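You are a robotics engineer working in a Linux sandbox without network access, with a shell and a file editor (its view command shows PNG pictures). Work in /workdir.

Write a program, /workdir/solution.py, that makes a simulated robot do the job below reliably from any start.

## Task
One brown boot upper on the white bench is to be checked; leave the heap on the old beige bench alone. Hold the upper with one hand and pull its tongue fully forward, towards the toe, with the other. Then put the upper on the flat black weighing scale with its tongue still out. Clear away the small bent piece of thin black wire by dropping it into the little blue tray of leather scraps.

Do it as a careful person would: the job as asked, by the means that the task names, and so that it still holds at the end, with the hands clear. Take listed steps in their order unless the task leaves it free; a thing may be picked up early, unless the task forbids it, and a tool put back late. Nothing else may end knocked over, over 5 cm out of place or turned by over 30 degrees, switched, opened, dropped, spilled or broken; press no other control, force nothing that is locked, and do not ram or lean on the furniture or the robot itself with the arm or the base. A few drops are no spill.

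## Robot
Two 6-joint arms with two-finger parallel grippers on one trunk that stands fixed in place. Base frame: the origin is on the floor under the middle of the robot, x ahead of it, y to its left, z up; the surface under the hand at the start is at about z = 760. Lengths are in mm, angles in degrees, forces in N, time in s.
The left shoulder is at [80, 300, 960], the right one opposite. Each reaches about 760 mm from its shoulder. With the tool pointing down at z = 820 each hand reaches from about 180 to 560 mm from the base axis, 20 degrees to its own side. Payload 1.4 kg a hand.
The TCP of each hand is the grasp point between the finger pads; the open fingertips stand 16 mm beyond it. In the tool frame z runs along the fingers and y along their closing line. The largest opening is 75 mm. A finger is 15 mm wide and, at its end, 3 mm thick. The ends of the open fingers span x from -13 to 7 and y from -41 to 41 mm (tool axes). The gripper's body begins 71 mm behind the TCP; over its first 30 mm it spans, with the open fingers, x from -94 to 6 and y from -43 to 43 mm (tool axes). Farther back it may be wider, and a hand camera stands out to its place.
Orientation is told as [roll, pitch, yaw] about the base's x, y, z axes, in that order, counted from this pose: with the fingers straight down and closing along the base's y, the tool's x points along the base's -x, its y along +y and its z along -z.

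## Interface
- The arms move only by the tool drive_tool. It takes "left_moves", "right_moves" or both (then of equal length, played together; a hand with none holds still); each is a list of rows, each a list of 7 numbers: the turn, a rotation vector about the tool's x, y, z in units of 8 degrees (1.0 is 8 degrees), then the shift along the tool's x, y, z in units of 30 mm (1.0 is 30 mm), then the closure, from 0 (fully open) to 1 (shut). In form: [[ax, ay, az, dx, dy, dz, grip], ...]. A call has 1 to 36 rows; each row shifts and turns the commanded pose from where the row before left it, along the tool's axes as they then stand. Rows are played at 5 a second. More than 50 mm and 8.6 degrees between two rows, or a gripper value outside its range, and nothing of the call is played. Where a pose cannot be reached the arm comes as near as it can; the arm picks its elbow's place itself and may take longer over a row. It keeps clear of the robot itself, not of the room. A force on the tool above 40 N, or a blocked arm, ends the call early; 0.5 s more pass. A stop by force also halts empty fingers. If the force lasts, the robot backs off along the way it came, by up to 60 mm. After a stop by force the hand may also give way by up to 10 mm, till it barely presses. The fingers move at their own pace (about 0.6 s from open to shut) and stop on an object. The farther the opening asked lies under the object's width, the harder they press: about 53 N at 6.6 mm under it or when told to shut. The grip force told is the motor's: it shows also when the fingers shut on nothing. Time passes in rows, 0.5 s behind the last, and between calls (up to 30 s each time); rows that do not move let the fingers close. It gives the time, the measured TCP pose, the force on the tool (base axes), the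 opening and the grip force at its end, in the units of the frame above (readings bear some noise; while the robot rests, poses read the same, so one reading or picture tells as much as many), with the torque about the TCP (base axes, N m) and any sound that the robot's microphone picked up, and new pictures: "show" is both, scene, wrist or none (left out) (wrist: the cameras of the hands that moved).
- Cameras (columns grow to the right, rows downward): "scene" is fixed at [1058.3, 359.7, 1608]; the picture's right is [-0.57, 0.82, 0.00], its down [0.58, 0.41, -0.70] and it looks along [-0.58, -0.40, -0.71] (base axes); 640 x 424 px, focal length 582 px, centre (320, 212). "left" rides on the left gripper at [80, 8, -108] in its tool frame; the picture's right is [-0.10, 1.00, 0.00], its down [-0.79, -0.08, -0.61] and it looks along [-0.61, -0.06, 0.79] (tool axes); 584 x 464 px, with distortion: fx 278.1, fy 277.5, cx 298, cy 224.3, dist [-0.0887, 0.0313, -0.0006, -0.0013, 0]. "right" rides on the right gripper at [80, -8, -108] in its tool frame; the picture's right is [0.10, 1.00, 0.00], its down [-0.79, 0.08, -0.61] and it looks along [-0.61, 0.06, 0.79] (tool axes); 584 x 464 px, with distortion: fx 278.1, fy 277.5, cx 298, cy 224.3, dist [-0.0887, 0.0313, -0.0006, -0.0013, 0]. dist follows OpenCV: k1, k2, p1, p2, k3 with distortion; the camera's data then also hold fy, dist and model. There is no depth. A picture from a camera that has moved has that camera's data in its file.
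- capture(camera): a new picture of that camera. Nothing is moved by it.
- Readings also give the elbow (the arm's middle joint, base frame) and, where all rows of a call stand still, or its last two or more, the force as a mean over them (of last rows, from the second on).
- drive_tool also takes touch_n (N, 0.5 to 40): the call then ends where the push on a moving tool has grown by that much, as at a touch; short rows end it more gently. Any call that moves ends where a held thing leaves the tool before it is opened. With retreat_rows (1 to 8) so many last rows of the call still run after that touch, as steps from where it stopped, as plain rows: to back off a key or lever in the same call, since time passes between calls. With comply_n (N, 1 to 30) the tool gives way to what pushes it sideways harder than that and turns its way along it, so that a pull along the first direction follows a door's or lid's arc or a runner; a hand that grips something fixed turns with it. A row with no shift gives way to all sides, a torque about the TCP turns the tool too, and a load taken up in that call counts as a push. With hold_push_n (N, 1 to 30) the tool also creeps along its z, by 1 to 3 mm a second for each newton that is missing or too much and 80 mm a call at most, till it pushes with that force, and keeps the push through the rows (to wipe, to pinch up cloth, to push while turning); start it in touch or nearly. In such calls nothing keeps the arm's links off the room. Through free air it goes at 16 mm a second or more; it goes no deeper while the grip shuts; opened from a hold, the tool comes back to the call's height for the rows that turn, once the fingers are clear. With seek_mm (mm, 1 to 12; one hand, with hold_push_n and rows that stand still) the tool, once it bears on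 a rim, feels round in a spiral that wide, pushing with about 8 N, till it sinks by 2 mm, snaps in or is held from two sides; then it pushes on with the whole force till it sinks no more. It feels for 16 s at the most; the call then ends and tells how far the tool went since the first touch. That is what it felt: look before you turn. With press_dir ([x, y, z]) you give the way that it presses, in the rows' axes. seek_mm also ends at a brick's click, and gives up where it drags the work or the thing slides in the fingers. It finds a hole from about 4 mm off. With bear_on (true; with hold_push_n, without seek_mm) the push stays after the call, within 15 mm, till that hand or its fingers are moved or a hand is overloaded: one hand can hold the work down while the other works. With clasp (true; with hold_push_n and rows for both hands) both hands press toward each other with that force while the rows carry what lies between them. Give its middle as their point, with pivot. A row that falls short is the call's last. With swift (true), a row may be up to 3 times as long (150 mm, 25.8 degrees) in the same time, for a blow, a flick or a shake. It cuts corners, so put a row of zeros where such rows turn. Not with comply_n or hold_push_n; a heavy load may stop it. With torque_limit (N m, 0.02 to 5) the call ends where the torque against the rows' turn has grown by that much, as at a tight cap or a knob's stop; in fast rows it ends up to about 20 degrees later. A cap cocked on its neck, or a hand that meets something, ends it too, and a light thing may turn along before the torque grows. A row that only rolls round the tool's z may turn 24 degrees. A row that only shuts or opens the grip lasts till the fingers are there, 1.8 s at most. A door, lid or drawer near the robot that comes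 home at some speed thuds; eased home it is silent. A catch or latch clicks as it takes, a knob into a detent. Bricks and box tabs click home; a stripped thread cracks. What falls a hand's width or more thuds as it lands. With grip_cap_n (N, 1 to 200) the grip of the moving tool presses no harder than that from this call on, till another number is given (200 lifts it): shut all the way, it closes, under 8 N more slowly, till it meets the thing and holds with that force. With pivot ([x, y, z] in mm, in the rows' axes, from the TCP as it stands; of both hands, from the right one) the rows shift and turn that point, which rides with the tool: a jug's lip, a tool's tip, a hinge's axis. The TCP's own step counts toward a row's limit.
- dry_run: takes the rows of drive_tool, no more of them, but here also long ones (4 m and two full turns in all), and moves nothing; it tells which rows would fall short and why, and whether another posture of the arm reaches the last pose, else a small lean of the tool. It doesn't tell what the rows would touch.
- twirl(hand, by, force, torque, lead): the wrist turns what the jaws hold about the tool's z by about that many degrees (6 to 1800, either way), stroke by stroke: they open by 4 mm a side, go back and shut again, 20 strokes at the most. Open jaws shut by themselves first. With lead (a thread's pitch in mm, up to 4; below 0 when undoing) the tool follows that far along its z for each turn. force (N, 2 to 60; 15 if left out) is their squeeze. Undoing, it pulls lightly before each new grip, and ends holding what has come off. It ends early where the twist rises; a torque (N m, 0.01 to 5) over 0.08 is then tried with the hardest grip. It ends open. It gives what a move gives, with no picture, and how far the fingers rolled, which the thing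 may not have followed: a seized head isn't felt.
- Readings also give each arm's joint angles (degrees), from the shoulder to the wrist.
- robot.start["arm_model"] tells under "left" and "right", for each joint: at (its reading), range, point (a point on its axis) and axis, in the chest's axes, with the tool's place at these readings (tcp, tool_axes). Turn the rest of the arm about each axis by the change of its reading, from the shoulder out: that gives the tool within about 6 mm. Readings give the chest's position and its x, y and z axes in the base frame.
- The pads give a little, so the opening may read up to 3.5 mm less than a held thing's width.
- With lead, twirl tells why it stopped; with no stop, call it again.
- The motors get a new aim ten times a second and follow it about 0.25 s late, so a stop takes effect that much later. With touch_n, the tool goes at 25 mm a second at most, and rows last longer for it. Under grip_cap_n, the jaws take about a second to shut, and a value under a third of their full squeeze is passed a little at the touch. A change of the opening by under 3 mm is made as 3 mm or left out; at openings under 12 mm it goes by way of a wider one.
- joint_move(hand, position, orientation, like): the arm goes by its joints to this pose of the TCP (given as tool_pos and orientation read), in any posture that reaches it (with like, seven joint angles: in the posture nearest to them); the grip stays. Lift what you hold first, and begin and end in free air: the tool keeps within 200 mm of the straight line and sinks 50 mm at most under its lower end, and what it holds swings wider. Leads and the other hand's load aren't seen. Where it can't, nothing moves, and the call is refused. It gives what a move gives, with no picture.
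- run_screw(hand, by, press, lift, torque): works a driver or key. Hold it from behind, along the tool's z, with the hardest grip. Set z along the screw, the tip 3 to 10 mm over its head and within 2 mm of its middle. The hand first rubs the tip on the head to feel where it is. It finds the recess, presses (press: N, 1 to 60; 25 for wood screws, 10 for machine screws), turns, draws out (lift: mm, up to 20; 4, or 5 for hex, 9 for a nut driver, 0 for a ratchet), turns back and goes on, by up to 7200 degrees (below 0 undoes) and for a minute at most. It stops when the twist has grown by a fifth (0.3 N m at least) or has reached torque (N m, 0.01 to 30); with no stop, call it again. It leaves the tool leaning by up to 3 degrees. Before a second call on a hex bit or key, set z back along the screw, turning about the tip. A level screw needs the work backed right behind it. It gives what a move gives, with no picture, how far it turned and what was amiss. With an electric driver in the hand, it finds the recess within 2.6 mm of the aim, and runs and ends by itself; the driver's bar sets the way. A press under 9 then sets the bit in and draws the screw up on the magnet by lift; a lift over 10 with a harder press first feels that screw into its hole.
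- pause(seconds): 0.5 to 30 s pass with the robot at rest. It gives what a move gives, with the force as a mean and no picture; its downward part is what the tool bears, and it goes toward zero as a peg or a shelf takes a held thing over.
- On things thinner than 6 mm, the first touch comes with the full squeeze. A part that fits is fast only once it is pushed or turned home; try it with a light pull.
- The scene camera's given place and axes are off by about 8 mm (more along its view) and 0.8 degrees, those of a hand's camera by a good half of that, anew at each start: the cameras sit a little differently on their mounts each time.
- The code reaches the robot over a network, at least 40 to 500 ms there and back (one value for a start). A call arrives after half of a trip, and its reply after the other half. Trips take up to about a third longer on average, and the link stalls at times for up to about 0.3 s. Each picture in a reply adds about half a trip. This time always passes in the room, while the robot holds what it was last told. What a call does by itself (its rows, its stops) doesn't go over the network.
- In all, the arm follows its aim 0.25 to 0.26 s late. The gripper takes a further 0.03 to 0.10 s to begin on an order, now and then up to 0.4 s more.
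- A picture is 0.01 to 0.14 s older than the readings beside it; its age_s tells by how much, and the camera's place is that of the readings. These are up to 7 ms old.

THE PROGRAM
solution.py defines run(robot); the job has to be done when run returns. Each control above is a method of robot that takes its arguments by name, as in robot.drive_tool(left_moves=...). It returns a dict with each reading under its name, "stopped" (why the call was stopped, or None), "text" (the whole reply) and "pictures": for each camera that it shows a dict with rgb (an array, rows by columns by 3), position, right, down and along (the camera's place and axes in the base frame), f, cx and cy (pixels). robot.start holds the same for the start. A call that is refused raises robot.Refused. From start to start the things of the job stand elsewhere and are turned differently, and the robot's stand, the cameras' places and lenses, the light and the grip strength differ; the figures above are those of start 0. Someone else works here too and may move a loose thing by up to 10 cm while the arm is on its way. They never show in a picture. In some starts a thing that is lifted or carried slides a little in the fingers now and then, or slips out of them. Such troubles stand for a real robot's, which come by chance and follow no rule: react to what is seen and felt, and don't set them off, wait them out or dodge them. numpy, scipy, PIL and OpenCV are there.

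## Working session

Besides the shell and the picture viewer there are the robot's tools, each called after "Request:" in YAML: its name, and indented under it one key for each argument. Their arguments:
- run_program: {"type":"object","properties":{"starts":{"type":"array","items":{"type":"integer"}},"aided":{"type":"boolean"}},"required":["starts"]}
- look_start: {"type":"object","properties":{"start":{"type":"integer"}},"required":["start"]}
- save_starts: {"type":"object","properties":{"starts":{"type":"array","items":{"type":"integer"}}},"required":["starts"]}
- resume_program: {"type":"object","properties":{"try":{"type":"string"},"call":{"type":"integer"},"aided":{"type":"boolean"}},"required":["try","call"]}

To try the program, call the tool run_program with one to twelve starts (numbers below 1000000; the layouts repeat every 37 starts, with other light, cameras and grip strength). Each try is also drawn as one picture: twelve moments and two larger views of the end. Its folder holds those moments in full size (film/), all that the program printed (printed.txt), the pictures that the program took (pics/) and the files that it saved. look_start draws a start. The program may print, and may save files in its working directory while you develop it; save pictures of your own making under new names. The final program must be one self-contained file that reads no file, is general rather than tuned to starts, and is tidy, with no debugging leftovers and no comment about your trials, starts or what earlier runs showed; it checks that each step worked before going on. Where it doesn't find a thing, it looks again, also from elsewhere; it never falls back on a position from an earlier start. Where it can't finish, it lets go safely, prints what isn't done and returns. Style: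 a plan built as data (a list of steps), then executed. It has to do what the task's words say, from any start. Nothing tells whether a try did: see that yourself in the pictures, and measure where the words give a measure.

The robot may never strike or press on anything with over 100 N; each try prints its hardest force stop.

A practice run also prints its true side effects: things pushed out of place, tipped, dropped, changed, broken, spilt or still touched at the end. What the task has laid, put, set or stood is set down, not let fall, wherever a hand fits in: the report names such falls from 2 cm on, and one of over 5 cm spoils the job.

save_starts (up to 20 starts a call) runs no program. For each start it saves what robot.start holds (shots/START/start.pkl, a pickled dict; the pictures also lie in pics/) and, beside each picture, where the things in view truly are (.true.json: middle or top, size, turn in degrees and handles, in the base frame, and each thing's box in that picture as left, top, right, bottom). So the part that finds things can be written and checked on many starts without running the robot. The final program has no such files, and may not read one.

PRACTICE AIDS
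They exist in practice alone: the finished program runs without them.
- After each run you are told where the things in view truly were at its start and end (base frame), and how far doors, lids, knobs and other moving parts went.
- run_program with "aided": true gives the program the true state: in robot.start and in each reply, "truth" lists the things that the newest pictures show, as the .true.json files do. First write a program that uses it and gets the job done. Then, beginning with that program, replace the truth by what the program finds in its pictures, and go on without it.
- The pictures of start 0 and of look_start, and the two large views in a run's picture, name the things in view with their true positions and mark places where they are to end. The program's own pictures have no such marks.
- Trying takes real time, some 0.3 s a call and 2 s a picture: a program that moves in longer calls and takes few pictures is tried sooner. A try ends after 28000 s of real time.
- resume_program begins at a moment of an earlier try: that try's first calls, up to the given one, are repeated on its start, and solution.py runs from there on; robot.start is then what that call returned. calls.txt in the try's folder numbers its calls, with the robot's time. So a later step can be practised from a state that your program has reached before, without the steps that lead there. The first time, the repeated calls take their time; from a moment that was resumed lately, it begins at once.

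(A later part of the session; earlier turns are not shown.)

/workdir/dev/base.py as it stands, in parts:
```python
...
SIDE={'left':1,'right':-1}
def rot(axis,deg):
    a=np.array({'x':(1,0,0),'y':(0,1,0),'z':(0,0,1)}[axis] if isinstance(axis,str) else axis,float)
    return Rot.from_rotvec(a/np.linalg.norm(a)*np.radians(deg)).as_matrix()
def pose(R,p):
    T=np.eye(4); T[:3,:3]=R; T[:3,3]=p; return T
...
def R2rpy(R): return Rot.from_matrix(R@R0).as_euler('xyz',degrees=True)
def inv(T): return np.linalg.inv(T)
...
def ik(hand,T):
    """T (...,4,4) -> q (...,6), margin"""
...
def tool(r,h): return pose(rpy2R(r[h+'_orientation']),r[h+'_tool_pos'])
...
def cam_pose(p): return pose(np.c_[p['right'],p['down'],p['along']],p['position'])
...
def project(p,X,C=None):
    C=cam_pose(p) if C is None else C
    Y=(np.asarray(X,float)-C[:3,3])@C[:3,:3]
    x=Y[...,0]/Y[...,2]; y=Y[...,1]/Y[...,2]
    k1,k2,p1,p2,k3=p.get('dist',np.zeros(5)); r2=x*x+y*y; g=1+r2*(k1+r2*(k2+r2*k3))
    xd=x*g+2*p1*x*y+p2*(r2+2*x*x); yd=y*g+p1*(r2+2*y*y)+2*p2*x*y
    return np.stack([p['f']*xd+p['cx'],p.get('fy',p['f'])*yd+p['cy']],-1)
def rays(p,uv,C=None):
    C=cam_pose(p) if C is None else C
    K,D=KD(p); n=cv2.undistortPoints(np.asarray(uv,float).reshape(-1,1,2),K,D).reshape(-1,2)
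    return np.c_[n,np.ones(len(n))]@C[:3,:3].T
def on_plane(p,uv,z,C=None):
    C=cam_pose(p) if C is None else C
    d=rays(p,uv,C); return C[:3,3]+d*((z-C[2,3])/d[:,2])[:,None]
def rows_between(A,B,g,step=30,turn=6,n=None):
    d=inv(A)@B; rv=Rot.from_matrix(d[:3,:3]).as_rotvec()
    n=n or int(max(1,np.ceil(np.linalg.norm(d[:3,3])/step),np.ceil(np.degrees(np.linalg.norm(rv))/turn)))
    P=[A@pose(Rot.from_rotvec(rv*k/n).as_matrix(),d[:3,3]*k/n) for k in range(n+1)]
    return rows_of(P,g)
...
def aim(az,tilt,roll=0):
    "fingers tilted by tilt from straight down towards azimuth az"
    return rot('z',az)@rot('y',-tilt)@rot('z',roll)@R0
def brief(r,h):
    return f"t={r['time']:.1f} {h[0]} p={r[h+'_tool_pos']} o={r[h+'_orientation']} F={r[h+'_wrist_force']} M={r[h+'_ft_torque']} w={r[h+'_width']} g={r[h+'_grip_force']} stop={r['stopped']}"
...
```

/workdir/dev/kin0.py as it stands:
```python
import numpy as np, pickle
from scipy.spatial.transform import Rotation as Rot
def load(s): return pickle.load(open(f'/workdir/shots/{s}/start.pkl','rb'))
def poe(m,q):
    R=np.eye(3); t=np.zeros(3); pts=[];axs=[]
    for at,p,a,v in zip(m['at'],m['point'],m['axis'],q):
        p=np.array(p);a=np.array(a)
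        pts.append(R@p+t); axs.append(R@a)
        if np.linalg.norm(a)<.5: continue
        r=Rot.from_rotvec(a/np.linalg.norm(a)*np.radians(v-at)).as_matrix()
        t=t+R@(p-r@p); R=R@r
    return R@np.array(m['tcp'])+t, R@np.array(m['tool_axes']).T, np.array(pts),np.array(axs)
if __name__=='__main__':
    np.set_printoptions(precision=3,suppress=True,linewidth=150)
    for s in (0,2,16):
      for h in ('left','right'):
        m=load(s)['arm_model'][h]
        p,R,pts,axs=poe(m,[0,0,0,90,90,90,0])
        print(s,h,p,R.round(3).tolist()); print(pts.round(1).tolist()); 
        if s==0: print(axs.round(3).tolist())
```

View /workdir/viz/a.png

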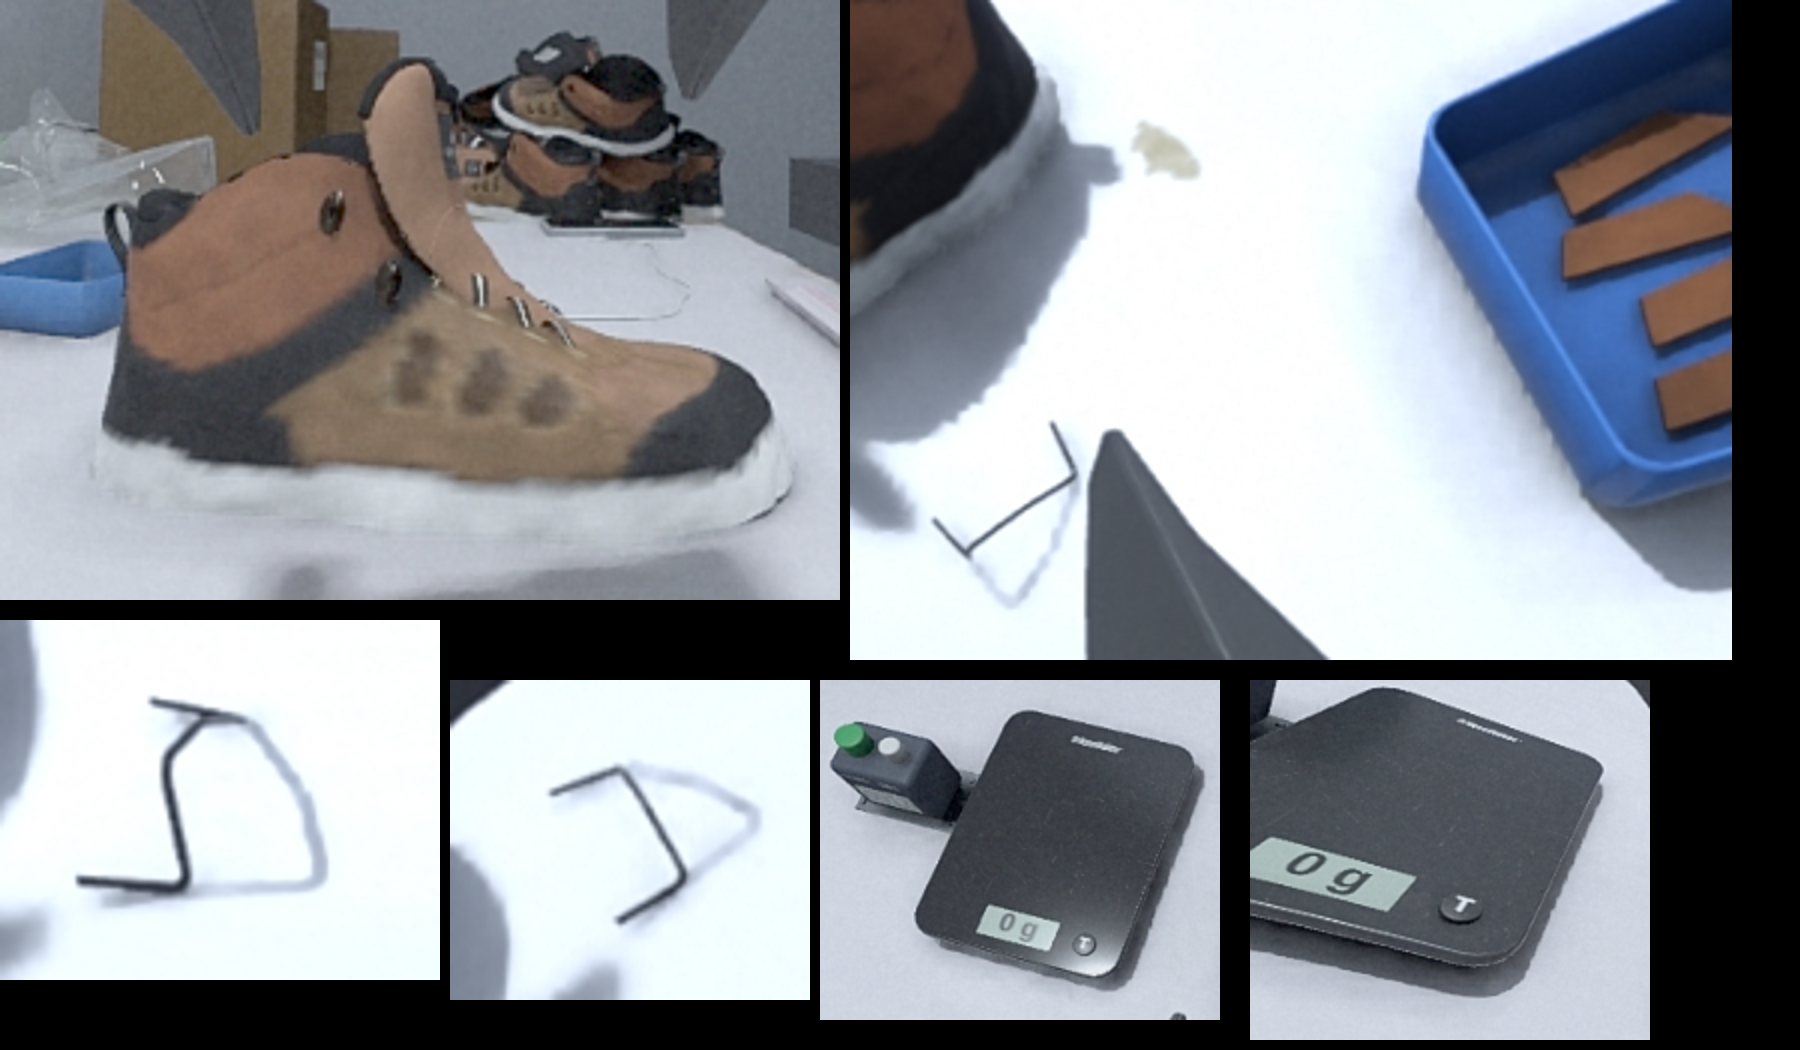

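```bash
cd /workdir; cat > dev/vis.py <<'E'
from base import *
from scipy import ndimage as ndi
BENCH=760.
LIGHT,DARK,BROWN,BLUE,OPEN=0,1,2,3,4
def ramp(x,a,b): return np.clip((x-a)/(b-a),0,1)
def grip_mask(pic,width=75.):
    m=np.zeros(pic['rgb'].shape[:2],np.uint8)
    if 'dist' not in pic: return m>0
    for P in ([(232,170),(205,180),(135,255),(70,335),(70,464),(240,464),(240,330)],[(362,170),(388,180),(460,255),(525,335),(525,464),(356,464),(356,330)],[(100,325),(500,325),(500,464),(100,464)]):
        cv2.fillPoly(m,[np.array(P,np.int32)],1)
    return m>0
def classes(pic):
    rgb=cv2.GaussianBlur(pic['rgb'].astype(np.float32),(0,0),0.6); H,W=rgb.shape[:2]
    uv=np.mgrid[0:W:6,0:H:6].reshape(2,-1).T
    d=rays(pic,uv); X=on_plane(pic,uv,BENCH); hid=grip_mask(pic)
    ok=(d[:,2]<0)&(X[:,0]>280)&(X[:,0]<950)&(np.abs(X[:,1])<480)&~hid[uv[:,1],uv[:,0]]
    c=rgb[uv[ok,1],uv[ok,0]] if ok.sum()>50 else rgb[uv[:,1],uv[:,0]]
    l=c.sum(1); lo,hi=np.percentile(l,[70,95]); white=np.median(c[(l>=lo)&(l<=hi)],0)
    n=rgb/white; lum=n.mean(2)
    warm=(n[...,0]-n[...,2])/(n[...,0]+n[...,2]+0.06)
    brown=ramp(warm,0.07,0.2); blue=ramp(-warm,0.2,0.35)
    dark=(1-brown-blue)*ramp(lum,0.46,0.30)
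    P=np.dstack([1-brown-blue-dark,dark,brown,blue]).astype(np.float32)
    return P,hid,n
def grid_faces(G,labels,wrap=True):
    "G (rows, cols, 3) -> quads, labels"
    if wrap: G=np.concatenate([G,G[:,:1]],1)
    Q=np.stack([G[:-1,:-1],G[:-1,1:],G[1:,1:],G[1:,:-1]],2)
    return Q.reshape(-1,4,3),np.broadcast_to(labels,Q.shape[:2]).ravel()
def join(*ms): return np.concatenate([m[0] for m in ms]),np.concatenate([m[1] for m in ms])
def ring(lx,ly,r,z,x0=0):
    P=[]
    for k,(sx,sy) in enumerate([(1,1),(-1,1),(-1,-1),(1,-1)]):
        a=np.radians(90*k+np.linspace(0,90,4)); P.append(np.c_[sx*(lx/2-r)+r*np.cos(a),sy*(ly/2-r)+r*np.sin(a)])
    P=np.concatenate(P); N=np.roll(P,-1,0)
    P=np.concatenate([[p] if i%4<3 else p+np.outer(np.arange(5)/5,q-p) for i,(p,q) in enumerate(zip(P,N))])
    return np.c_[P[:,0]+x0,P[:,1],np.full(len(P),float(z))]
def scale_mesh():
    top=[ring(220*k,170*k,16*k,18) for k in (1,.8,.6,.4,.2,0)]
    return grid_faces(np.array([ring(190,145,14,1),ring(190,145,14,12),ring(220,170,16,13)]+top),DARK)
def tray_mesh():
    R=[ring(88,118,10,0),ring(90,120,11,35),ring(85,115,9,35),ring(84,114,8,3),ring(70,104,6,3),ring(35,52,3,3),ring(0,0,0,3)]
    return grid_faces(np.array(R),np.array([BLUE]*4+[OPEN]*2)[:,None])
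def planar(x,y,yaw,z=BENCH): return pose(rot('z',yaw),[x,y,z])
def move(T,X): return X@T[:3,:3].T+T[:3,3]
def render(pic,C,meshes,poses,ss=2):
    "label, depth, owner, face images at ss times the size"
    H,W=pic['rgb'].shape[:2]
    Q=np.concatenate([move(T,m[0]) for m,T in zip(meshes,poses)]); lab=np.concatenate([m[1] for m in meshes])
    own=np.concatenate([np.full(len(m[1]),i) for i,m in enumerate(meshes)])
    Y=(Q-C[:3,3])@C[:3,:3]; depth=Y[...,2].mean(1)
    front=(np.cross(Y[:,2]-Y[:,0],Y[:,3]-Y[:,1])*Y.mean(1)).sum(1)<0
    ok=np.flatnonzero(front&(Y[...,2].min(1)>15)&((np.hypot(Y[...,0],Y[...,1])<2.2*Y[...,2]).all(1)))
    ok=ok[np.argsort(-np.linalg.norm(Y[ok].mean(1),axis=1))]
    uv=np.round(((project(pic,Q[ok],C)+.5)*ss-.5)*16).astype(np.int32)
    ids=np.full((H*ss,W*ss),-1,np.int32)
    for i,p in zip(ok.tolist(),uv): cv2.fillConvexPoly(ids,p,i,8,4)
    return ids,np.append(lab,-1),np.append(depth,1e6),np.append(own,-1)
def model_edges(pic,C,meshes,poses,ss=2,most=700):
    ids,lab,depth,own=render(pic,C,meshes,poses,ss)
    L=lab.astype(np.int8)[ids]; out=[]
    for a in (DARK,BROWN,BLUE):
        m=(L==a).astype(np.uint8)
        if not m.any(): continue
        cs=[c[:,0] for c in cv2.findContours(m,cv2.RETR_LIST,cv2.CHAIN_APPROX_NONE)[0] if len(c)>20]
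        for c in cs:
            s=ndi.gaussian_filter1d(c.astype(float),2*ss,axis=0,mode='wrap')
            t=np.roll(s,-2*ss,0)-np.roll(s,2*ss,0); n=np.c_[-t[:,1],t[:,0]]/(np.linalg.norm(t,axis=1,keepdims=True)+1e-9)
            s,n=s[::3*ss],n[::3*ss]
            def at(k):
                p=np.round(s+k*ss*n).astype(int); ins=(p>=0).all(1)&(p[:,0]<L.shape[1])&(p[:,1]<L.shape[0])
                p=np.clip(p,0,[L.shape[1]-1,L.shape[0]-1]); return ids[p[:,1],p[:,0]],ins
            (fi,oi),(fo,oo)=at(-1.5),at(1.5)
            b=lab[fo]; ok=oi&oo&(lab[fi]==a)&(b!=a)&(b!=OPEN)&(b<a)&(lab[at(-2.5)[0]]==a)&(lab[at(2.5)[0]]==b)
            f=np.where(depth[fi]<=depth[fo],fi,fo)
            out.append(np.c_[(s+.5)/ss-.5,n,np.full(len(s),a),b,depth[f],own[f],f][ok])
    if not out: return np.zeros((0,9))
    E=np.concatenate(out)
    return E[np.linspace(0,len(E)-1,min(most,len(E))).astype(int)]
def find_edges(P,hid,E,reach):
    t=np.arange(-reach-3,reach+4); xy=(E[:,None,:2]+t[None,:,None]*E[:,None,2:4]).astype(np.float32)
    S=cv2.remap(P,xy[...,0],xy[...,1],cv2.INTER_LINEAR,borderValue=0)
    seen=cv2.remap((~hid).astype(np.float32),xy[...,0],xy[...,1],cv2.INTER_LINEAR,borderValue=0)>.99
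    i=np.arange(len(E)); A=S[i,:,E[:,4].astype(int)]; b=E[:,5].astype(int)
    B=np.where(b[:,None]<0,1-A,S[i,:,np.maximum(b,0)]); A=A*seen; B=B*seen
    n=2*reach+1
    sc=sum(w*A[:,3-k:3-k+n] for k,w in zip((1,2,3),(.4,.35,.25)))*sum(w*B[:,3+k:3+k+n] for k,w in zip((1,2,3),(.4,.35,.25)))
    k=np.argmax(sc*(1-.35*np.abs(t[3:-3])/reach),1); q=sc[i,k]
    j=k[:,None]+np.arange(1,6); a=A[i[:,None],j]; bb=B[i[:,None],j]
    off=np.clip((a/(a+bb+1e-3)).sum(1)-2.5,-1.5,1.5)
    return t[3:-3][k]+off,q,seen[:,reach:reach+7].all(1)
def nudge(C,v,centre):
    R=Rot.from_rotvec(np.radians(v[3:6])).as_matrix()
    return pose(R,centre-R@centre+v[:3])@C
def align(pic,P,hid,meshes,model,x0,prior,sigma,reaches=(16,8,4,3),ss=2):
    "model(x) -> camera pose, mesh poses"
    x=np.array(x0,float); prior=np.array(prior,float); sigma=np.array(sigma,float)
    for reach in reaches:
        C,Ts=model(x); E=model_edges(pic,C,meshes,Ts,ss)
        if len(E)<10: return x,dict(fit=0,n=0)
        X=C[:3,3]+rays(pic,E[:,:2],C)*E[:,6:7]; own=E[:,7].astype(int)
        Ti=np.array([inv(T) for T in Ts])[own]; Xl=np.einsum('nij,nj->ni',Ti[:,:3,:3],X)+Ti[:,:3,3]
        off,q,seen=find_edges(P,hid,E,reach); w0=np.where(q>.25,q,0)*seen
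        def res(x):
            C,Ts=model(x); T=np.array(Ts)[own]
            uv=project(pic,np.einsum('nij,nj->ni',T[:,:3,:3],Xl)+T[:,:3,3],C)
            return ((uv-E[:,:2])*E[:,2:4]).sum(1)-off
        r=res(x); J=np.stack([(res(x+.05*e)-r)/.05 for e in np.eye(len(x))],1); dx=np.zeros(len(x))
        for c in np.geomspace(reach*.7,max(1.,reach/5),6):
            e=r+J@dx; w=w0/(1+(e/c)**2)**2/max(2.,c)**2/2
            Hs=J.T@(J*w[:,None])+np.diag(sigma**-2.)
            dx=dx-np.linalg.solve(Hs,J.T@(w*e)+(x+dx-prior)/sigma**2)
        x=x+dx
    e=r+J@dx; good=(np.abs(e)<2)&(w0>0)
    return x,dict(fit=good.sum()/max(1,seen.sum()),n=int(good.sum()),E=E,off=off,w=w0,e=e,Xl=Xl,good=good,seen=seen,cov=np.linalg.inv(Hs))
def overlay(pic,C,meshes,poses,k=1):
    im=cv2.resize((255*(pic['rgb']/255.)**.75).astype(np.uint8),None,fx=k,fy=k,interpolation=cv2.INTER_CUBIC)
    for e in model_edges(pic,C,meshes,poses,most=3000):
        cv2.circle(im,(int((e[0]+.5)*k),int((e[1]+.5)*k)),0 if k<2 else 1,(0,255,0) if e[5]<0 else (255,0,255),-1)
    return im
def sheet(ims,cols,path='/workdir/viz/a.png'):
    h=max(i.shape[0] for i in ims); w=max(i.shape[1] for i in ims); rows=-(-len(ims)//cols)
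    S=np.zeros((h*rows,w*cols,3),np.uint8)
    for k,i in enumerate(ims): S[h*(k//cols):h*(k//cols)+i.shape[0],w*(k%cols):w*(k%cols)+i.shape[1]]=i
    cv2.imwrite(path,S[...,::-1])
E
cat > dev/r1.py <<'E'
import sys,json; sys.path.insert(0,'/workdir/dev')
from vis import *
from kin0 import load
from scipy.optimize import least_squares
np.set_printoptions(precision=1,suppress=True,linewidth=150)
SM,TM=scale_mesh(),tray_mesh()
def things(lst):
    T={}
    for t in lst:
        if t['name']=='boot upper' and t['centre'][1]<-450: continue
        if t['name']=='boot tongue' and t['shut_open'][0]!=0: continue
        if t['name']=='boot tongue' and t['centre'][1]<-450: continue
        T[t['name']]=t
    return T
def poses_of(T):
    o={}
    if 'boot upper' in T: b=T['boot upper']; o['boot']=planar(*b['centre'][:2],b['yaw'])
    if 'kitchen scale pan' in T: b=T['kitchen scale pan']; o['scale']=planar(b['top'][0]-18,b['top'][1],0)
    if 'scrap tray' in T: b=T['scrap tray']; o['tray']=planar(*b['centre'][:2],b['yaw'])
    return o
if __name__=='__main__':
  V=[];ims=[]
  for s in range(37):
    d=load(s); pic=d['pictures']['scene']; T=things(json.load(open(f'shots/{s}/pics/000_scene.true.json'))['things'])
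    O=poses_of(T); C0=cam_pose(pic)
    pts=[(t['centre'],(np.array(t['box'][:2])+t['box'][2:])/2) for n,t in T.items() if 'box' in t and n in('kitchen scale tare button','zero key','count key','scrap tray','leather offcut')]
    sg=np.array([8,8,8,.6,.6,.6])
    f=lambda x: np.r_[(project(pic,[p[0] for p in pts],nudge(C0,x,C0[:3,3]))-[p[1] for p in pts]).ravel()/2,x/sg]
    x=least_squares(f,np.zeros(6),loss='soft_l1').x
    P,hid,_=classes(pic)
    x,info=align(pic,P,hid,[SM,TM],lambda x:(nudge(C0,x,C0[:3,3]),[O['scale'],O['tray']]),x,np.zeros(6),sg,(8,4,3))
    C=nudge(C0,x,C0[:3,3]); print(s,x,round(info['fit'],2),info['n'],end=' | ')
    V.append(dict(pic=pic,C=C,C0=C0,O=O,kind='scene',s=s,T=T))
    if s in(0,3,9,20):
        ims.append(overlay(pic,C,[SM,TM],[O['scale'],O['tray']])); ims.append((255*(P[...,:1]*[1,1,1]+P[...,2:3]*[.8,.4,0]+P[...,3:]*[0,0,1])).astype(np.uint8))
  sheet(ims[:6:2]+ims[1:6:2],3)
  pickle.dump(V,open('dev/scene_views.pkl','wb'))
E
time python3 dev/r1.py
```

```text
0 [ 1.9  7.9  0.9  0.6 -0.2 -0.3] 0.74 140 | 1 [-1.5  2.1 -5.5 -0.2 -0.3 -0.2] 0.88 115 | 2 [ 0.7 -4.   1.9  0.2  0.3 -0.8] 0.7 102 | 3 [-1.7 -1.3  5.   0.1 -0.1  0.2] 0.65 122 | 4 [-10.3   4.5 -10.4   0.4   0.1  -0.3] 0.91 192 | 5 [-3.2  1.   3.9  0.2  0.5 -0.1] 0.72 132 | 6 [-2.3 -2.4  4.4 -0.1  0.3  0.4] 0.75 154 | 7 [-0.1 -3.6  1.4 -0.   0.2 -0.3] 0.53 70 | 8 [-2.  -6.3  6.3  0.2  0.2  0.4] 0.64 110 | 9 [ 4.9 -0.2  7.  -0.  -0.  -0.2] 0.8 129 | 10 [ 1.  -2.   4.1  0.4  0.3 -0.6] 0.63 88 | 11 [-4.2 -1.6  1.9  0.1  0.3  0.1] 0.38 65 | 12 [-1.5 -1.4  2.6 -0.2  0.1  0.2] 0.83 140 | 13 [ 3.8 -0.1  5.9  0.1  0.  -0.4] 0.75 114 | 14 [ 6.   3.3 12.1 -0.1  0.1  0. ] 0.74 154 | 15 [-1.3  1.   6.3  0.3  0.4  0.2] 0.72 152 | 16 [-6.   5.  -8.7  0.2 -0.1  0. ] 0.83 156 | 17 [-1.7  0.7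  6.1 -0.3  0.2 -0. ] 0.66 126 | 18 [ 1.3  3.8 -3.2 -0.1 -0.5 -0.1] 0.62 88 | 19 [ 4.6  2.   7.1  0.8 -0.   0.1] 0.71 122 | 20 [ 1.9 -6.3 12.3 -0.8  0.5  0.2] 0.75 146 | 21 [ 0.3  4.5  1.8  0.3  0.  -0.2] 0.7 152 | 22 [-3.1 -5.4 -3.5  0.2  0.2 -0. ] 0.73 126 | 23 [-1.  -4.   4.2 -0.1  0.1  0.3] 0.61 100 | 24 [ 4.4  3.9  2.2  0.4 -0.2  0. ] 0.92 116 | 25 [ 3.5 -2.7 -0.9 -0.5 -0.4 -0.3] 0.92 117 | 26 [ 2.4  1.4  4.9  0.6  0.2 -0. ] 0.58 83 | 27 [-3.1 -4.   8.6 -0.2  0.6  0.5] 0.75 152 | 28 [ 0.5 -1.3  0.4  0.7  0.2  0.3] 0.82 154 | 29 [-1.6  3.6  5.1  0.3  0.2  0.1] 0.73 163 | 30 [ 4.4 -6.4 -0.1 -0.3 -0.1 -0.2] 0.61 97 | 31 [-5.9  2.6  3.4  0.1  0.6  0.1] 0.93 162 | 32 [ 3.  -0.3  6.6  0.4 -0.2 -0.1] 0.79 121 | 33 [ 1.9  0.5 -0.4 -0.  -0.4  0.2] 0.69 126 | 34 [1.3 3.  9.6 0.5 0.3 0. ] 0.69 132 | 35 [-0.1 -2.3  2.4  0.2  0.2  0.1] 0.56 81 | 36 [-2.3  1.9 -0.  -0.2  0.1  0.3] 0.62 89 | 
real	0m9.498s
user	0m6.877s
sys	0m2.261s
```

View /workdir/viz/a.png

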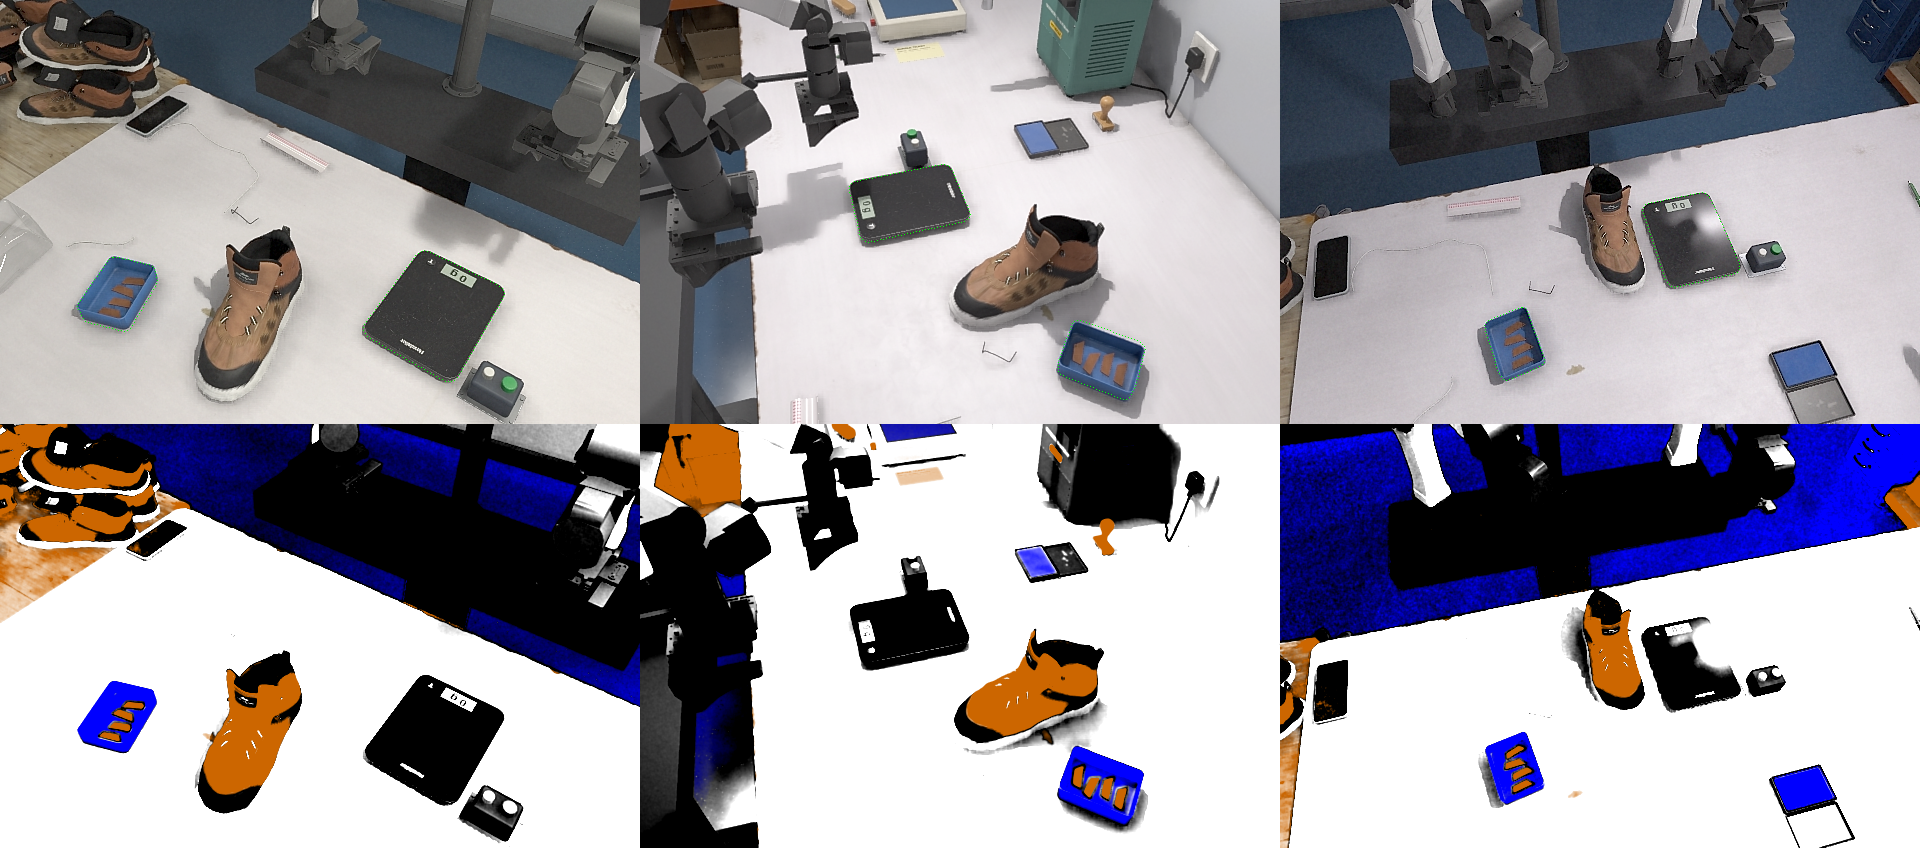

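```bash
cd /workdir; cat > dev/carve.py <<'E'
from vis import *
GX,GY,GZ=np.arange(-156,157,2.),np.arange(-72,73,2.),np.arange(0,176,2.)
def carve(V,need=2.5):
    X=np.stack(np.meshgrid(GX,GY,GZ,indexing='ij'),-1).reshape(-1,3).astype(np.float32)
    out=np.zeros(len(X),np.float32); alive=np.arange(len(X))
    for v in V:
        P,hid,n=classes(v['pic']); free=(P[...,LIGHT]+P[...,BLUE]*(n.mean(2)>.2))
        m=(free>.5).astype(np.uint8)
        k,lab,st,_=cv2.connectedComponentsWithStats(m,connectivity=4); small=(st[:,4]<250)[lab]&(m>0)
        free=(free*~small*~hid).astype(np.float32)
        uv=project(v['pic'],move(v['O']['boot'],X[alive]),v['C'])
        out[alive]+=ndi.map_coordinates(free,uv.T[::-1],order=1,cval=0)
        alive=alive[out[alive]<need*2]
    return ndi.gaussian_filter(np.minimum(out,need*2).reshape(len(GX),len(GY),len(GZ)),.7)/need
def show(F,k=2):
    S=F<1; ims=[]
    def dep(S,ax,rev):
        A=np.flip(S,ax) if rev else S; d=np.argmax(A,ax).astype(float); d[~A.any(ax)]=np.nan; return d
    def col(d):
        c=cv2.applyColorMap(np.nan_to_num(d*10%256).astype(np.uint8),cv2.COLORMAP_TURBO); c[np.isnan(d)]=255
        return cv2.resize(c,None,fx=2*k,fy=2*k,interpolation=cv2.INTER_NEAREST)
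    return [col(dep(S,1,False).T[::-1]),col(dep(S,2,True).T[::-1]),np.hstack([col(dep(S,0,True).T[::-1]),col(dep(S,0,False).T[::-1])])]
E
python3 - <<'E'
import sys; sys.path.insert(0,'/workdir/dev')
from carve import *
V=pickle.load(open('dev/scene_views.pkl','rb'))
F=carve(V); np.save('dev/hull0.npy',F); sheet(show(F),3)
S=F<1; print([ (g[np.flatnonzero(S.any(tuple(a for a in range(3) if a!=i)))[[0,-1]]]) for i,g in enumerate((GX,GY,GZ))])
E
```

```text
[array([-142.,  134.]), array([-52.,  50.]), array([  0., 174.])]
```

View /workdir/viz/a.png

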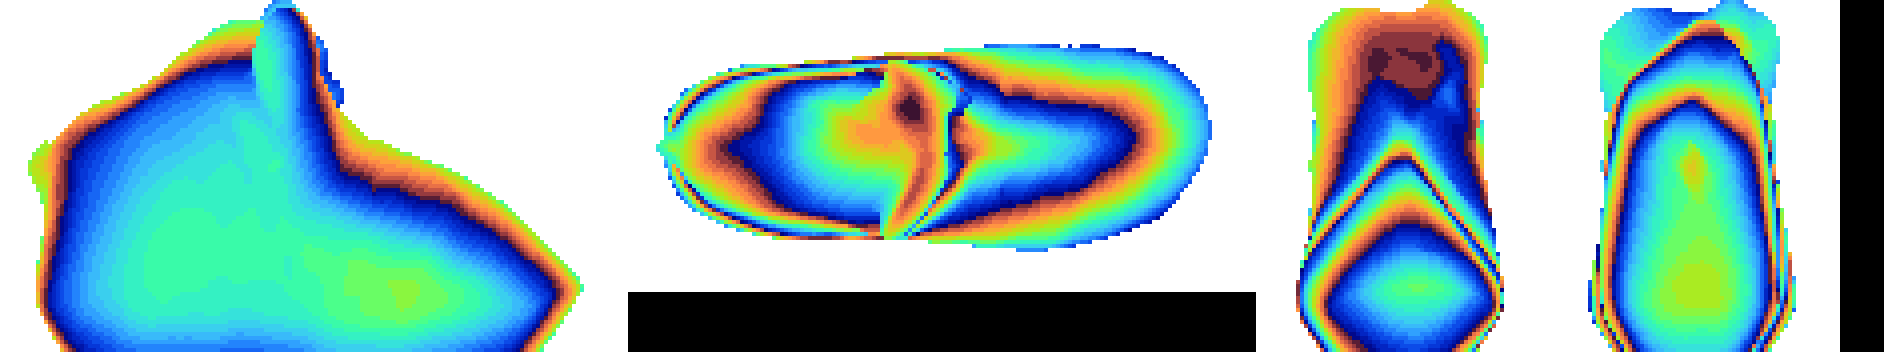

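```bash
cd /workdir; cat > dev/r2.py <<'E'
import sys,json; sys.path.insert(0,'/workdir/dev')
from carve import *
from r1 import things,poses_of,SM,TM
from scipy.optimize import minimize
np.set_printoptions(precision=1,suppress=True,linewidth=150)
def vox_mesh(F):
    S=np.pad(F[::2,::2,::2]<1,1); o=np.array([GX[0],GY[0],GZ[0]])-4; Q=[]
    for ax in range(3):
        for sg in (1,-1):
            I=np.argwhere(S&~np.roll(S,-sg,ax)).astype(float); e=np.eye(3); a,b=e[(ax+1)%3],e[(ax+2)%3]*sg
            Q.append((I+e[ax]*sg*.5)[:,None]+.5*np.array([-a-b,a-b,a+b,-a+b]))
    Q=np.concatenate(Q); U,iv=np.unique(np.round(Q.reshape(-1,3)*2).astype(int),axis=0,return_inverse=True)
    X=U/2*4+o; g=np.gradient(ndi.gaussian_filter(F,1.)); Fs=ndi.gaussian_filter(F,.8)
    for _ in range(3):
        c=((X-(o+4))/2).T; f=ndi.map_coordinates(Fs,c,order=1,mode='nearest')-1; G=np.stack([ndi.map_coordinates(a,c,order=1,mode='nearest') for a in g],1)
        X-=np.clip(2*f[:,None]*G/((G*G).sum(1,keepdims=True)+.02),-1,1)
    return X[iv.ravel()].reshape(-1,4,3)
def vote(Q,V):
    acc=np.zeros((len(Q),4)); m=(Q,np.zeros(len(Q),int)); N=np.cross(Q[:,2]-Q[:,0],Q[:,3]-Q[:,1]); N/=np.linalg.norm(N,axis=1,keepdims=True)+1e-9
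    for v in V:
        P,hid,_=classes(v['pic']); ids=render(v['pic'],v['C'],[m],[v['O']['boot']],1)[0]; ok=(ids>=0)&~hid
        d=move(inv(v['O']['boot']),v['C'][:3,3])-Q.mean(1); w=np.clip((N*d).sum(1)/np.linalg.norm(d,axis=1),0,1)**2
        for c in range(4): acc[:,c]+=np.bincount(ids[ok],P[...,c][ok],len(Q))*w
    return acc
def hand_views(paths):
    V=[]
    for p in paths:
        T={}
        for l in pickle.load(open(p,'rb')):
            pic=l['pic'] if 'pic' in l else l['r']['pictures'][l['h']]
            T.update(things(l['truth'] if 'truth' in l else l['r']['truth']))
            V.append(dict(pic=pic,C0=cam_pose(pic),O=poses_of(T),kind=l['h'],s=p,el=l['el'],az=l['az'],r=l['r'],T=dict(T)))
    return V
def coarse(v,P,hid,M,Ts):
    pic=v['pic'];C0=v['C0']; ids,lab,depth,own=render(pic,C0,M,Ts,1)
    L=lab[ids]; p=np.argwhere((L>0)&(L<4))[:,::-1]; p=p[np.random.default_rng(0).choice(len(p),1500)]
    X=C0[:3,3]+rays(pic,p,C0)*depth[ids[p[:,1],p[:,0]]][:,None]; l=L[p[:,1],p[:,0]]
    x=np.zeros(3); tcp=C0[:3,3]+C0[:3,2]*60
    for sg in (12,6,3):
        B=cv2.GaussianBlur(np.where(hid[...,None],.4,P).astype(np.float32),(0,0),sg)
        def f(x):
            uv=project(pic,X,nudge(C0,np.r_[0,0,0,x],tcp)).astype(np.float32)
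            return -cv2.remap(B,uv[:,:1].copy(),uv[:,1:].copy(),cv2.INTER_LINEAR,borderValue=(.4,.4,.4,.4))[np.arange(len(l)),0,l].mean()+2e-4*(x@x)
        x=minimize(f,x,method='Nelder-Mead',options=dict(initial_simplex=x+np.r_[np.zeros((1,3)),np.eye(3)*sg/4],xatol=.05,fatol=1e-4)).x
    return np.r_[0,0,0,x],tcp
def refit(v,BM,first=False):
    P,hid,_=classes(v['pic']); O=v['O']; names=[n for n in ('boot','scale','tray') if n in O]
    M=[dict(boot=BM,scale=SM,tray=TM)[n] for n in names]; Ts=[O[n] for n in names]
    if v['kind']=='scene': v.setdefault('x',np.zeros(6)); v['c']=v['C'][:3,3]; C0=v.setdefault('C1',v['C']); sg=[5,5,5,.4,.4,.4]
    else:
        C0=v['C0']; sg=[12,12,12,4,4,4]
        if first or 'x' not in v: v['x'],v['c']=coarse(v,P,hid,M,Ts); first=True
    v['x'],info=align(v['pic'],P,hid,M,lambda x:(nudge(C0,x,v['c']),Ts),v['x'],np.zeros(6),sg,(16,10,6,4,3) if first else (6,3))
    v['C']=nudge(C0,v['x'],v['c']); v['fit']=info['fit']; v['n']=info['n']; return info
if __name__=='__main__':
    S=pickle.load(open('dev/scene_views.pkl','rb'))
    H=hand_views(['runs/003_start9/log.pkl']+[f'runs/004_start{s}/log.pkl' for s in (32,6,36)])
    F=np.load('dev/hull0.npy'); good=[]
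    X,Y,Z=np.meshgrid(GX,GY,GZ,indexing='ij')
    for it,elmin in enumerate((45,30,20,0,0)):
        F=np.maximum(F,1+(16-Z)/4); F=np.maximum(F,np.where(X<-30,1+(Z-138)/4,0))
        Q=vox_mesh(F); a=vote(Q,S+good); BM=(Q,np.where(a[:,BROWN]>a[:,DARK],BROWN,DARK))
        use=[v for v in H if v['el']>=elmin]
        for v in use: refit(v,BM,first=v.get('fit',0)<.4)
        f=np.array([v['fit'] for v in use]); good=[v for v in use if v['fit']>np.percentile(f,20)]
        print(it,len(Q),len(use),np.percentile(f,[10,50,90])*100,flush=True)
        F=carve(S+good,3.5)
    np.save('dev/hull1.npy',F); pickle.dump(H,open('dev/hand_views.pkl','wb')); sheet(show(F),3)
    S=F<1; print([ (g[np.flatnonzero(S.any(tuple(a for a in range(3) if a!=i)))[[0,-1]]]) for i,g in enumerate((GX,GY,GZ))])
    x=np.array([v['x'] for v in good]); print(x.mean(0),x.std(0))
E
time python3 dev/r2.py
```

```text
0 8030 61 [57.  68.7 79.3]
1 7796 83 [61.9 73.9 84.8]
2 7574 97 [62.1 72.5 82.4]
3 7442 114 [60.6 70.2 80.3]
4 7356 114 [57.4 68.4 79.4]
[array([-136.,  128.]), array([-50.,  48.]), array([  0., 168.])]
[ 0.6  0.4 -4.  -0.1  1.2 -0.2] [6.8 7.5 8.2 2.1 2.2 1.9]
real	4m2.501s
user	4m58.450s
sys	0m11.380s
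```

View /workdir/viz/a.png

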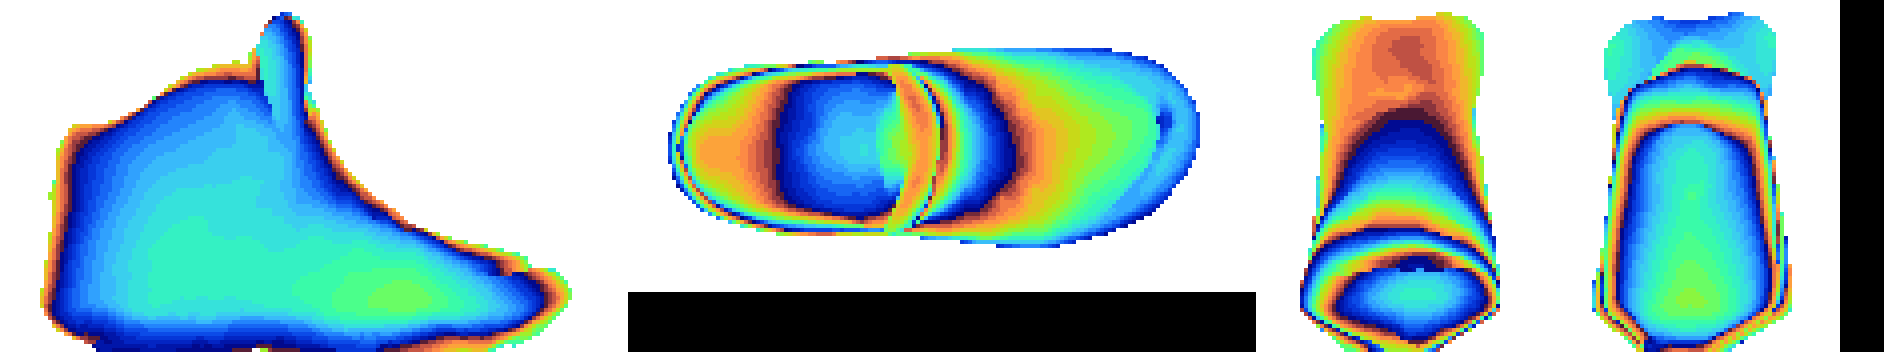

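```bash
cd /workdir; cat > dev/rig.py <<'E'
class Rig:
    def __init__(s,robot):
        s.robot=robot; s.r=robot.start; s.grip={h:1-s.r[h+'_width']/75 if s.r[h+'_grip_force']<5 else 1. for h in SIDE}; s.log=[]; s.tr={}; s.note(s.r)
    def note(s,r):
        for n in ('boot upper','boot tongue','bent wire tie','scrap tray','kitchen scale pan'):
            c=[x for x in r.get('truth') or [] if x['name']==n and x.get('centre',[0,0])[1]>-480]
            if c: s.tr[n]=c[0]
    def T(s,h): return tool(s.r,h)
    def jm(s,h,T):
        q,m=ik(h,T); q=q.tolist(); q.insert(2,0.)
        s.r=s.robot.joint_move(hand=h,position=T[:3,3].tolist(),orientation=R2rpy(T[:3,:3]).tolist(),like=q); return s.r
    def path(s,h,P,tag='',step=25,turn=5,**kw):
        rows=[]; A=s.T(h)
        for B in P: rows+=rows_between(A,B,s.grip[h],step,turn); A=B
        for i in range(0,len(rows),36):
            s.r=s.robot.drive_tool(**{h+'_moves':rows[i:i+36]},**kw)
            if s.r['stopped']: break
        print(tag,'m=%.0f'%min(ik(h,B)[1] for B in P),brief(s.r,h))
    def shut(s,h,width,**kw):
        s.grip[h]=float(np.clip(1-width/75,0,1)); s.r=s.robot.drive_tool(**{h+'_moves':[[0]*6+[s.grip[h]]]*2},**kw); print('grip',brief(s.r,h))
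    def snap(s,tag,*cams):
        for c in cams:
            r=s.robot.capture(camera=c); s.note(r)
            s.log.append(dict(tag=tag,h=c,pic=r['pictures'][c],truth=list(s.tr.values()),r={k:v for k,v in s.r.items() if k!='pictures'},az=0,el=0))
        b=s.tr['boot upper']; print('  ##',tag,b['centre'],b['yaw'],'tilt',b['tilt'],b['foot_top_z'],'tongue',s.tr['boot tongue']['now'])
        pickle.dump(s.log,open('log.pkl','wb'))
    def boot(s):
        b=s.tr['boot upper']; return pose(rot('z',b['yaw']),[*b['centre'][:2],760])
def shift(T,v): T=T.copy(); T[:3,3]+=v; return T
def back(T,d): return shift(T,-d*T[:3,2])
def hinge(a):
    p=np.array([40.6,0,62]); R=rot('y',a); return pose(R,p-R@p)
E
cat > dev/e3.py <<'E'
def run(robot):
    g=Rig(robot); g.jm('right',pose(aim(0,20),[320,-330,1050])); g.snap('start','scene')
    B=g.boot(); h='left'
    G=B@pose(aim(-90,10,0),[-124,0,100])
    g.jm(h,back(G,130)); g.snap('pre',h,'scene'); B=g.boot(); G=B@pose(aim(-90,10,0),[-124,0,100])
    g.shut(h,50); g.path(h,[back(G,50)]); g.snap('near',h)
    g.path(h,[G],'down',touch_n=10); g.snap('at',h,'scene')
    g.shut(h,0); g.snap('held',h,'scene')
    print(robot.pause(seconds=1)[h+'_wrist_force'])
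    g.path(h,[shift(g.T(h),[0,0,30])],'lift',step=8); g.snap('lifted',h,'scene')
    g.path(h,[shift(g.T(h),[0,0,20])],'lift',step=8); g.snap('lifted',h,'scene')
    A=g.T(h); g.path(h,[pose(rot('z',-35)@A[:3,:3],A[:3,3]+[20,30,0])],'turn',step=8,turn=4); g.snap('turned',h,'scene')
    g.path(h,[shift(g.T(h),[0,0,-50])],'lower',step=8); g.snap('down',h,'scene')
    B=g.boot(); h='right'
    C=[B@pose(aim(90,t,r),[-10,-8,150]) for t in (45,60) for r in (0,180)]
    M=[min(ik(h,B@hinge(a)@inv(B)@c)[1] for a in (0,25,50,75)) for c in C]; print(M); G=C[int(np.argmax(M))]
    g.jm(h,back(G,120)); g.snap('pre tongue',h,'scene')
    g.shut(h,55); g.path(h,[G],'to tongue',touch_n=10); g.snap('at tongue',h,'left','scene')
    g.shut(h,0,grip_cap_n=20); g.snap('pinched',h,'scene')
    G=g.T(h)
    for a in (15,30,45,60,75,82):
        g.path(h,[B@hinge(a)@inv(B)@G],f'pull {a}',step=8,turn=4); print('     ',brief(g.r,'left')); g.snap(f'pull {a}','left','scene')
    g.shut(h,50); g.snap('let go',h,'scene'); g.path(h,[back(g.T(h),90)]); g.snap('away',h,'left','scene')
    robot.pause(seconds=10); g.snap('later','scene')
E
cat dev/base.py dev/rig.py dev/e3.py > solution.py; cat > dev/show.py <<'E'
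import sys; sys.path.insert(0,'/workdir/dev')
from vis import *
L=pickle.load(open(sys.argv[1]+'/log.pkl','rb')); ims=[]
want=sys.argv[2].split(',') if len(sys.argv)>2 and sys.argv[2]!='all' else None
for i,l in enumerate(L):
    if want and not any(w==str(i) or w==f"{l['tag']}:{l['h'][0]}" or w==l['tag'] or w==':'+l['h'][0] for w in want): continue
    im=l['pic']['rgb']
    if l['h']=='scene':
        b=[t for t in l['truth'] if t['name']=='boot upper'][0]; u,v=project(l['pic'],np.array(b['centre'])+[0,0,50]).astype(int)
        u=np.clip(u,130,510); v=np.clip(v,90,334); im=im[v-90:v+90,u-130:u+130]
    else: im=im[:380]
    im=cv2.resize((255*(im/255.)**.7).astype(np.uint8),(440,300),interpolation=cv2.INTER_CUBIC)
    cv2.putText(im,f"{i} {l['tag']} {l['h']}",(4,14),0,.5,(255,0,0),1); ims.append(im)
sheet(ims,4)
E
```

```text
(no output)
```

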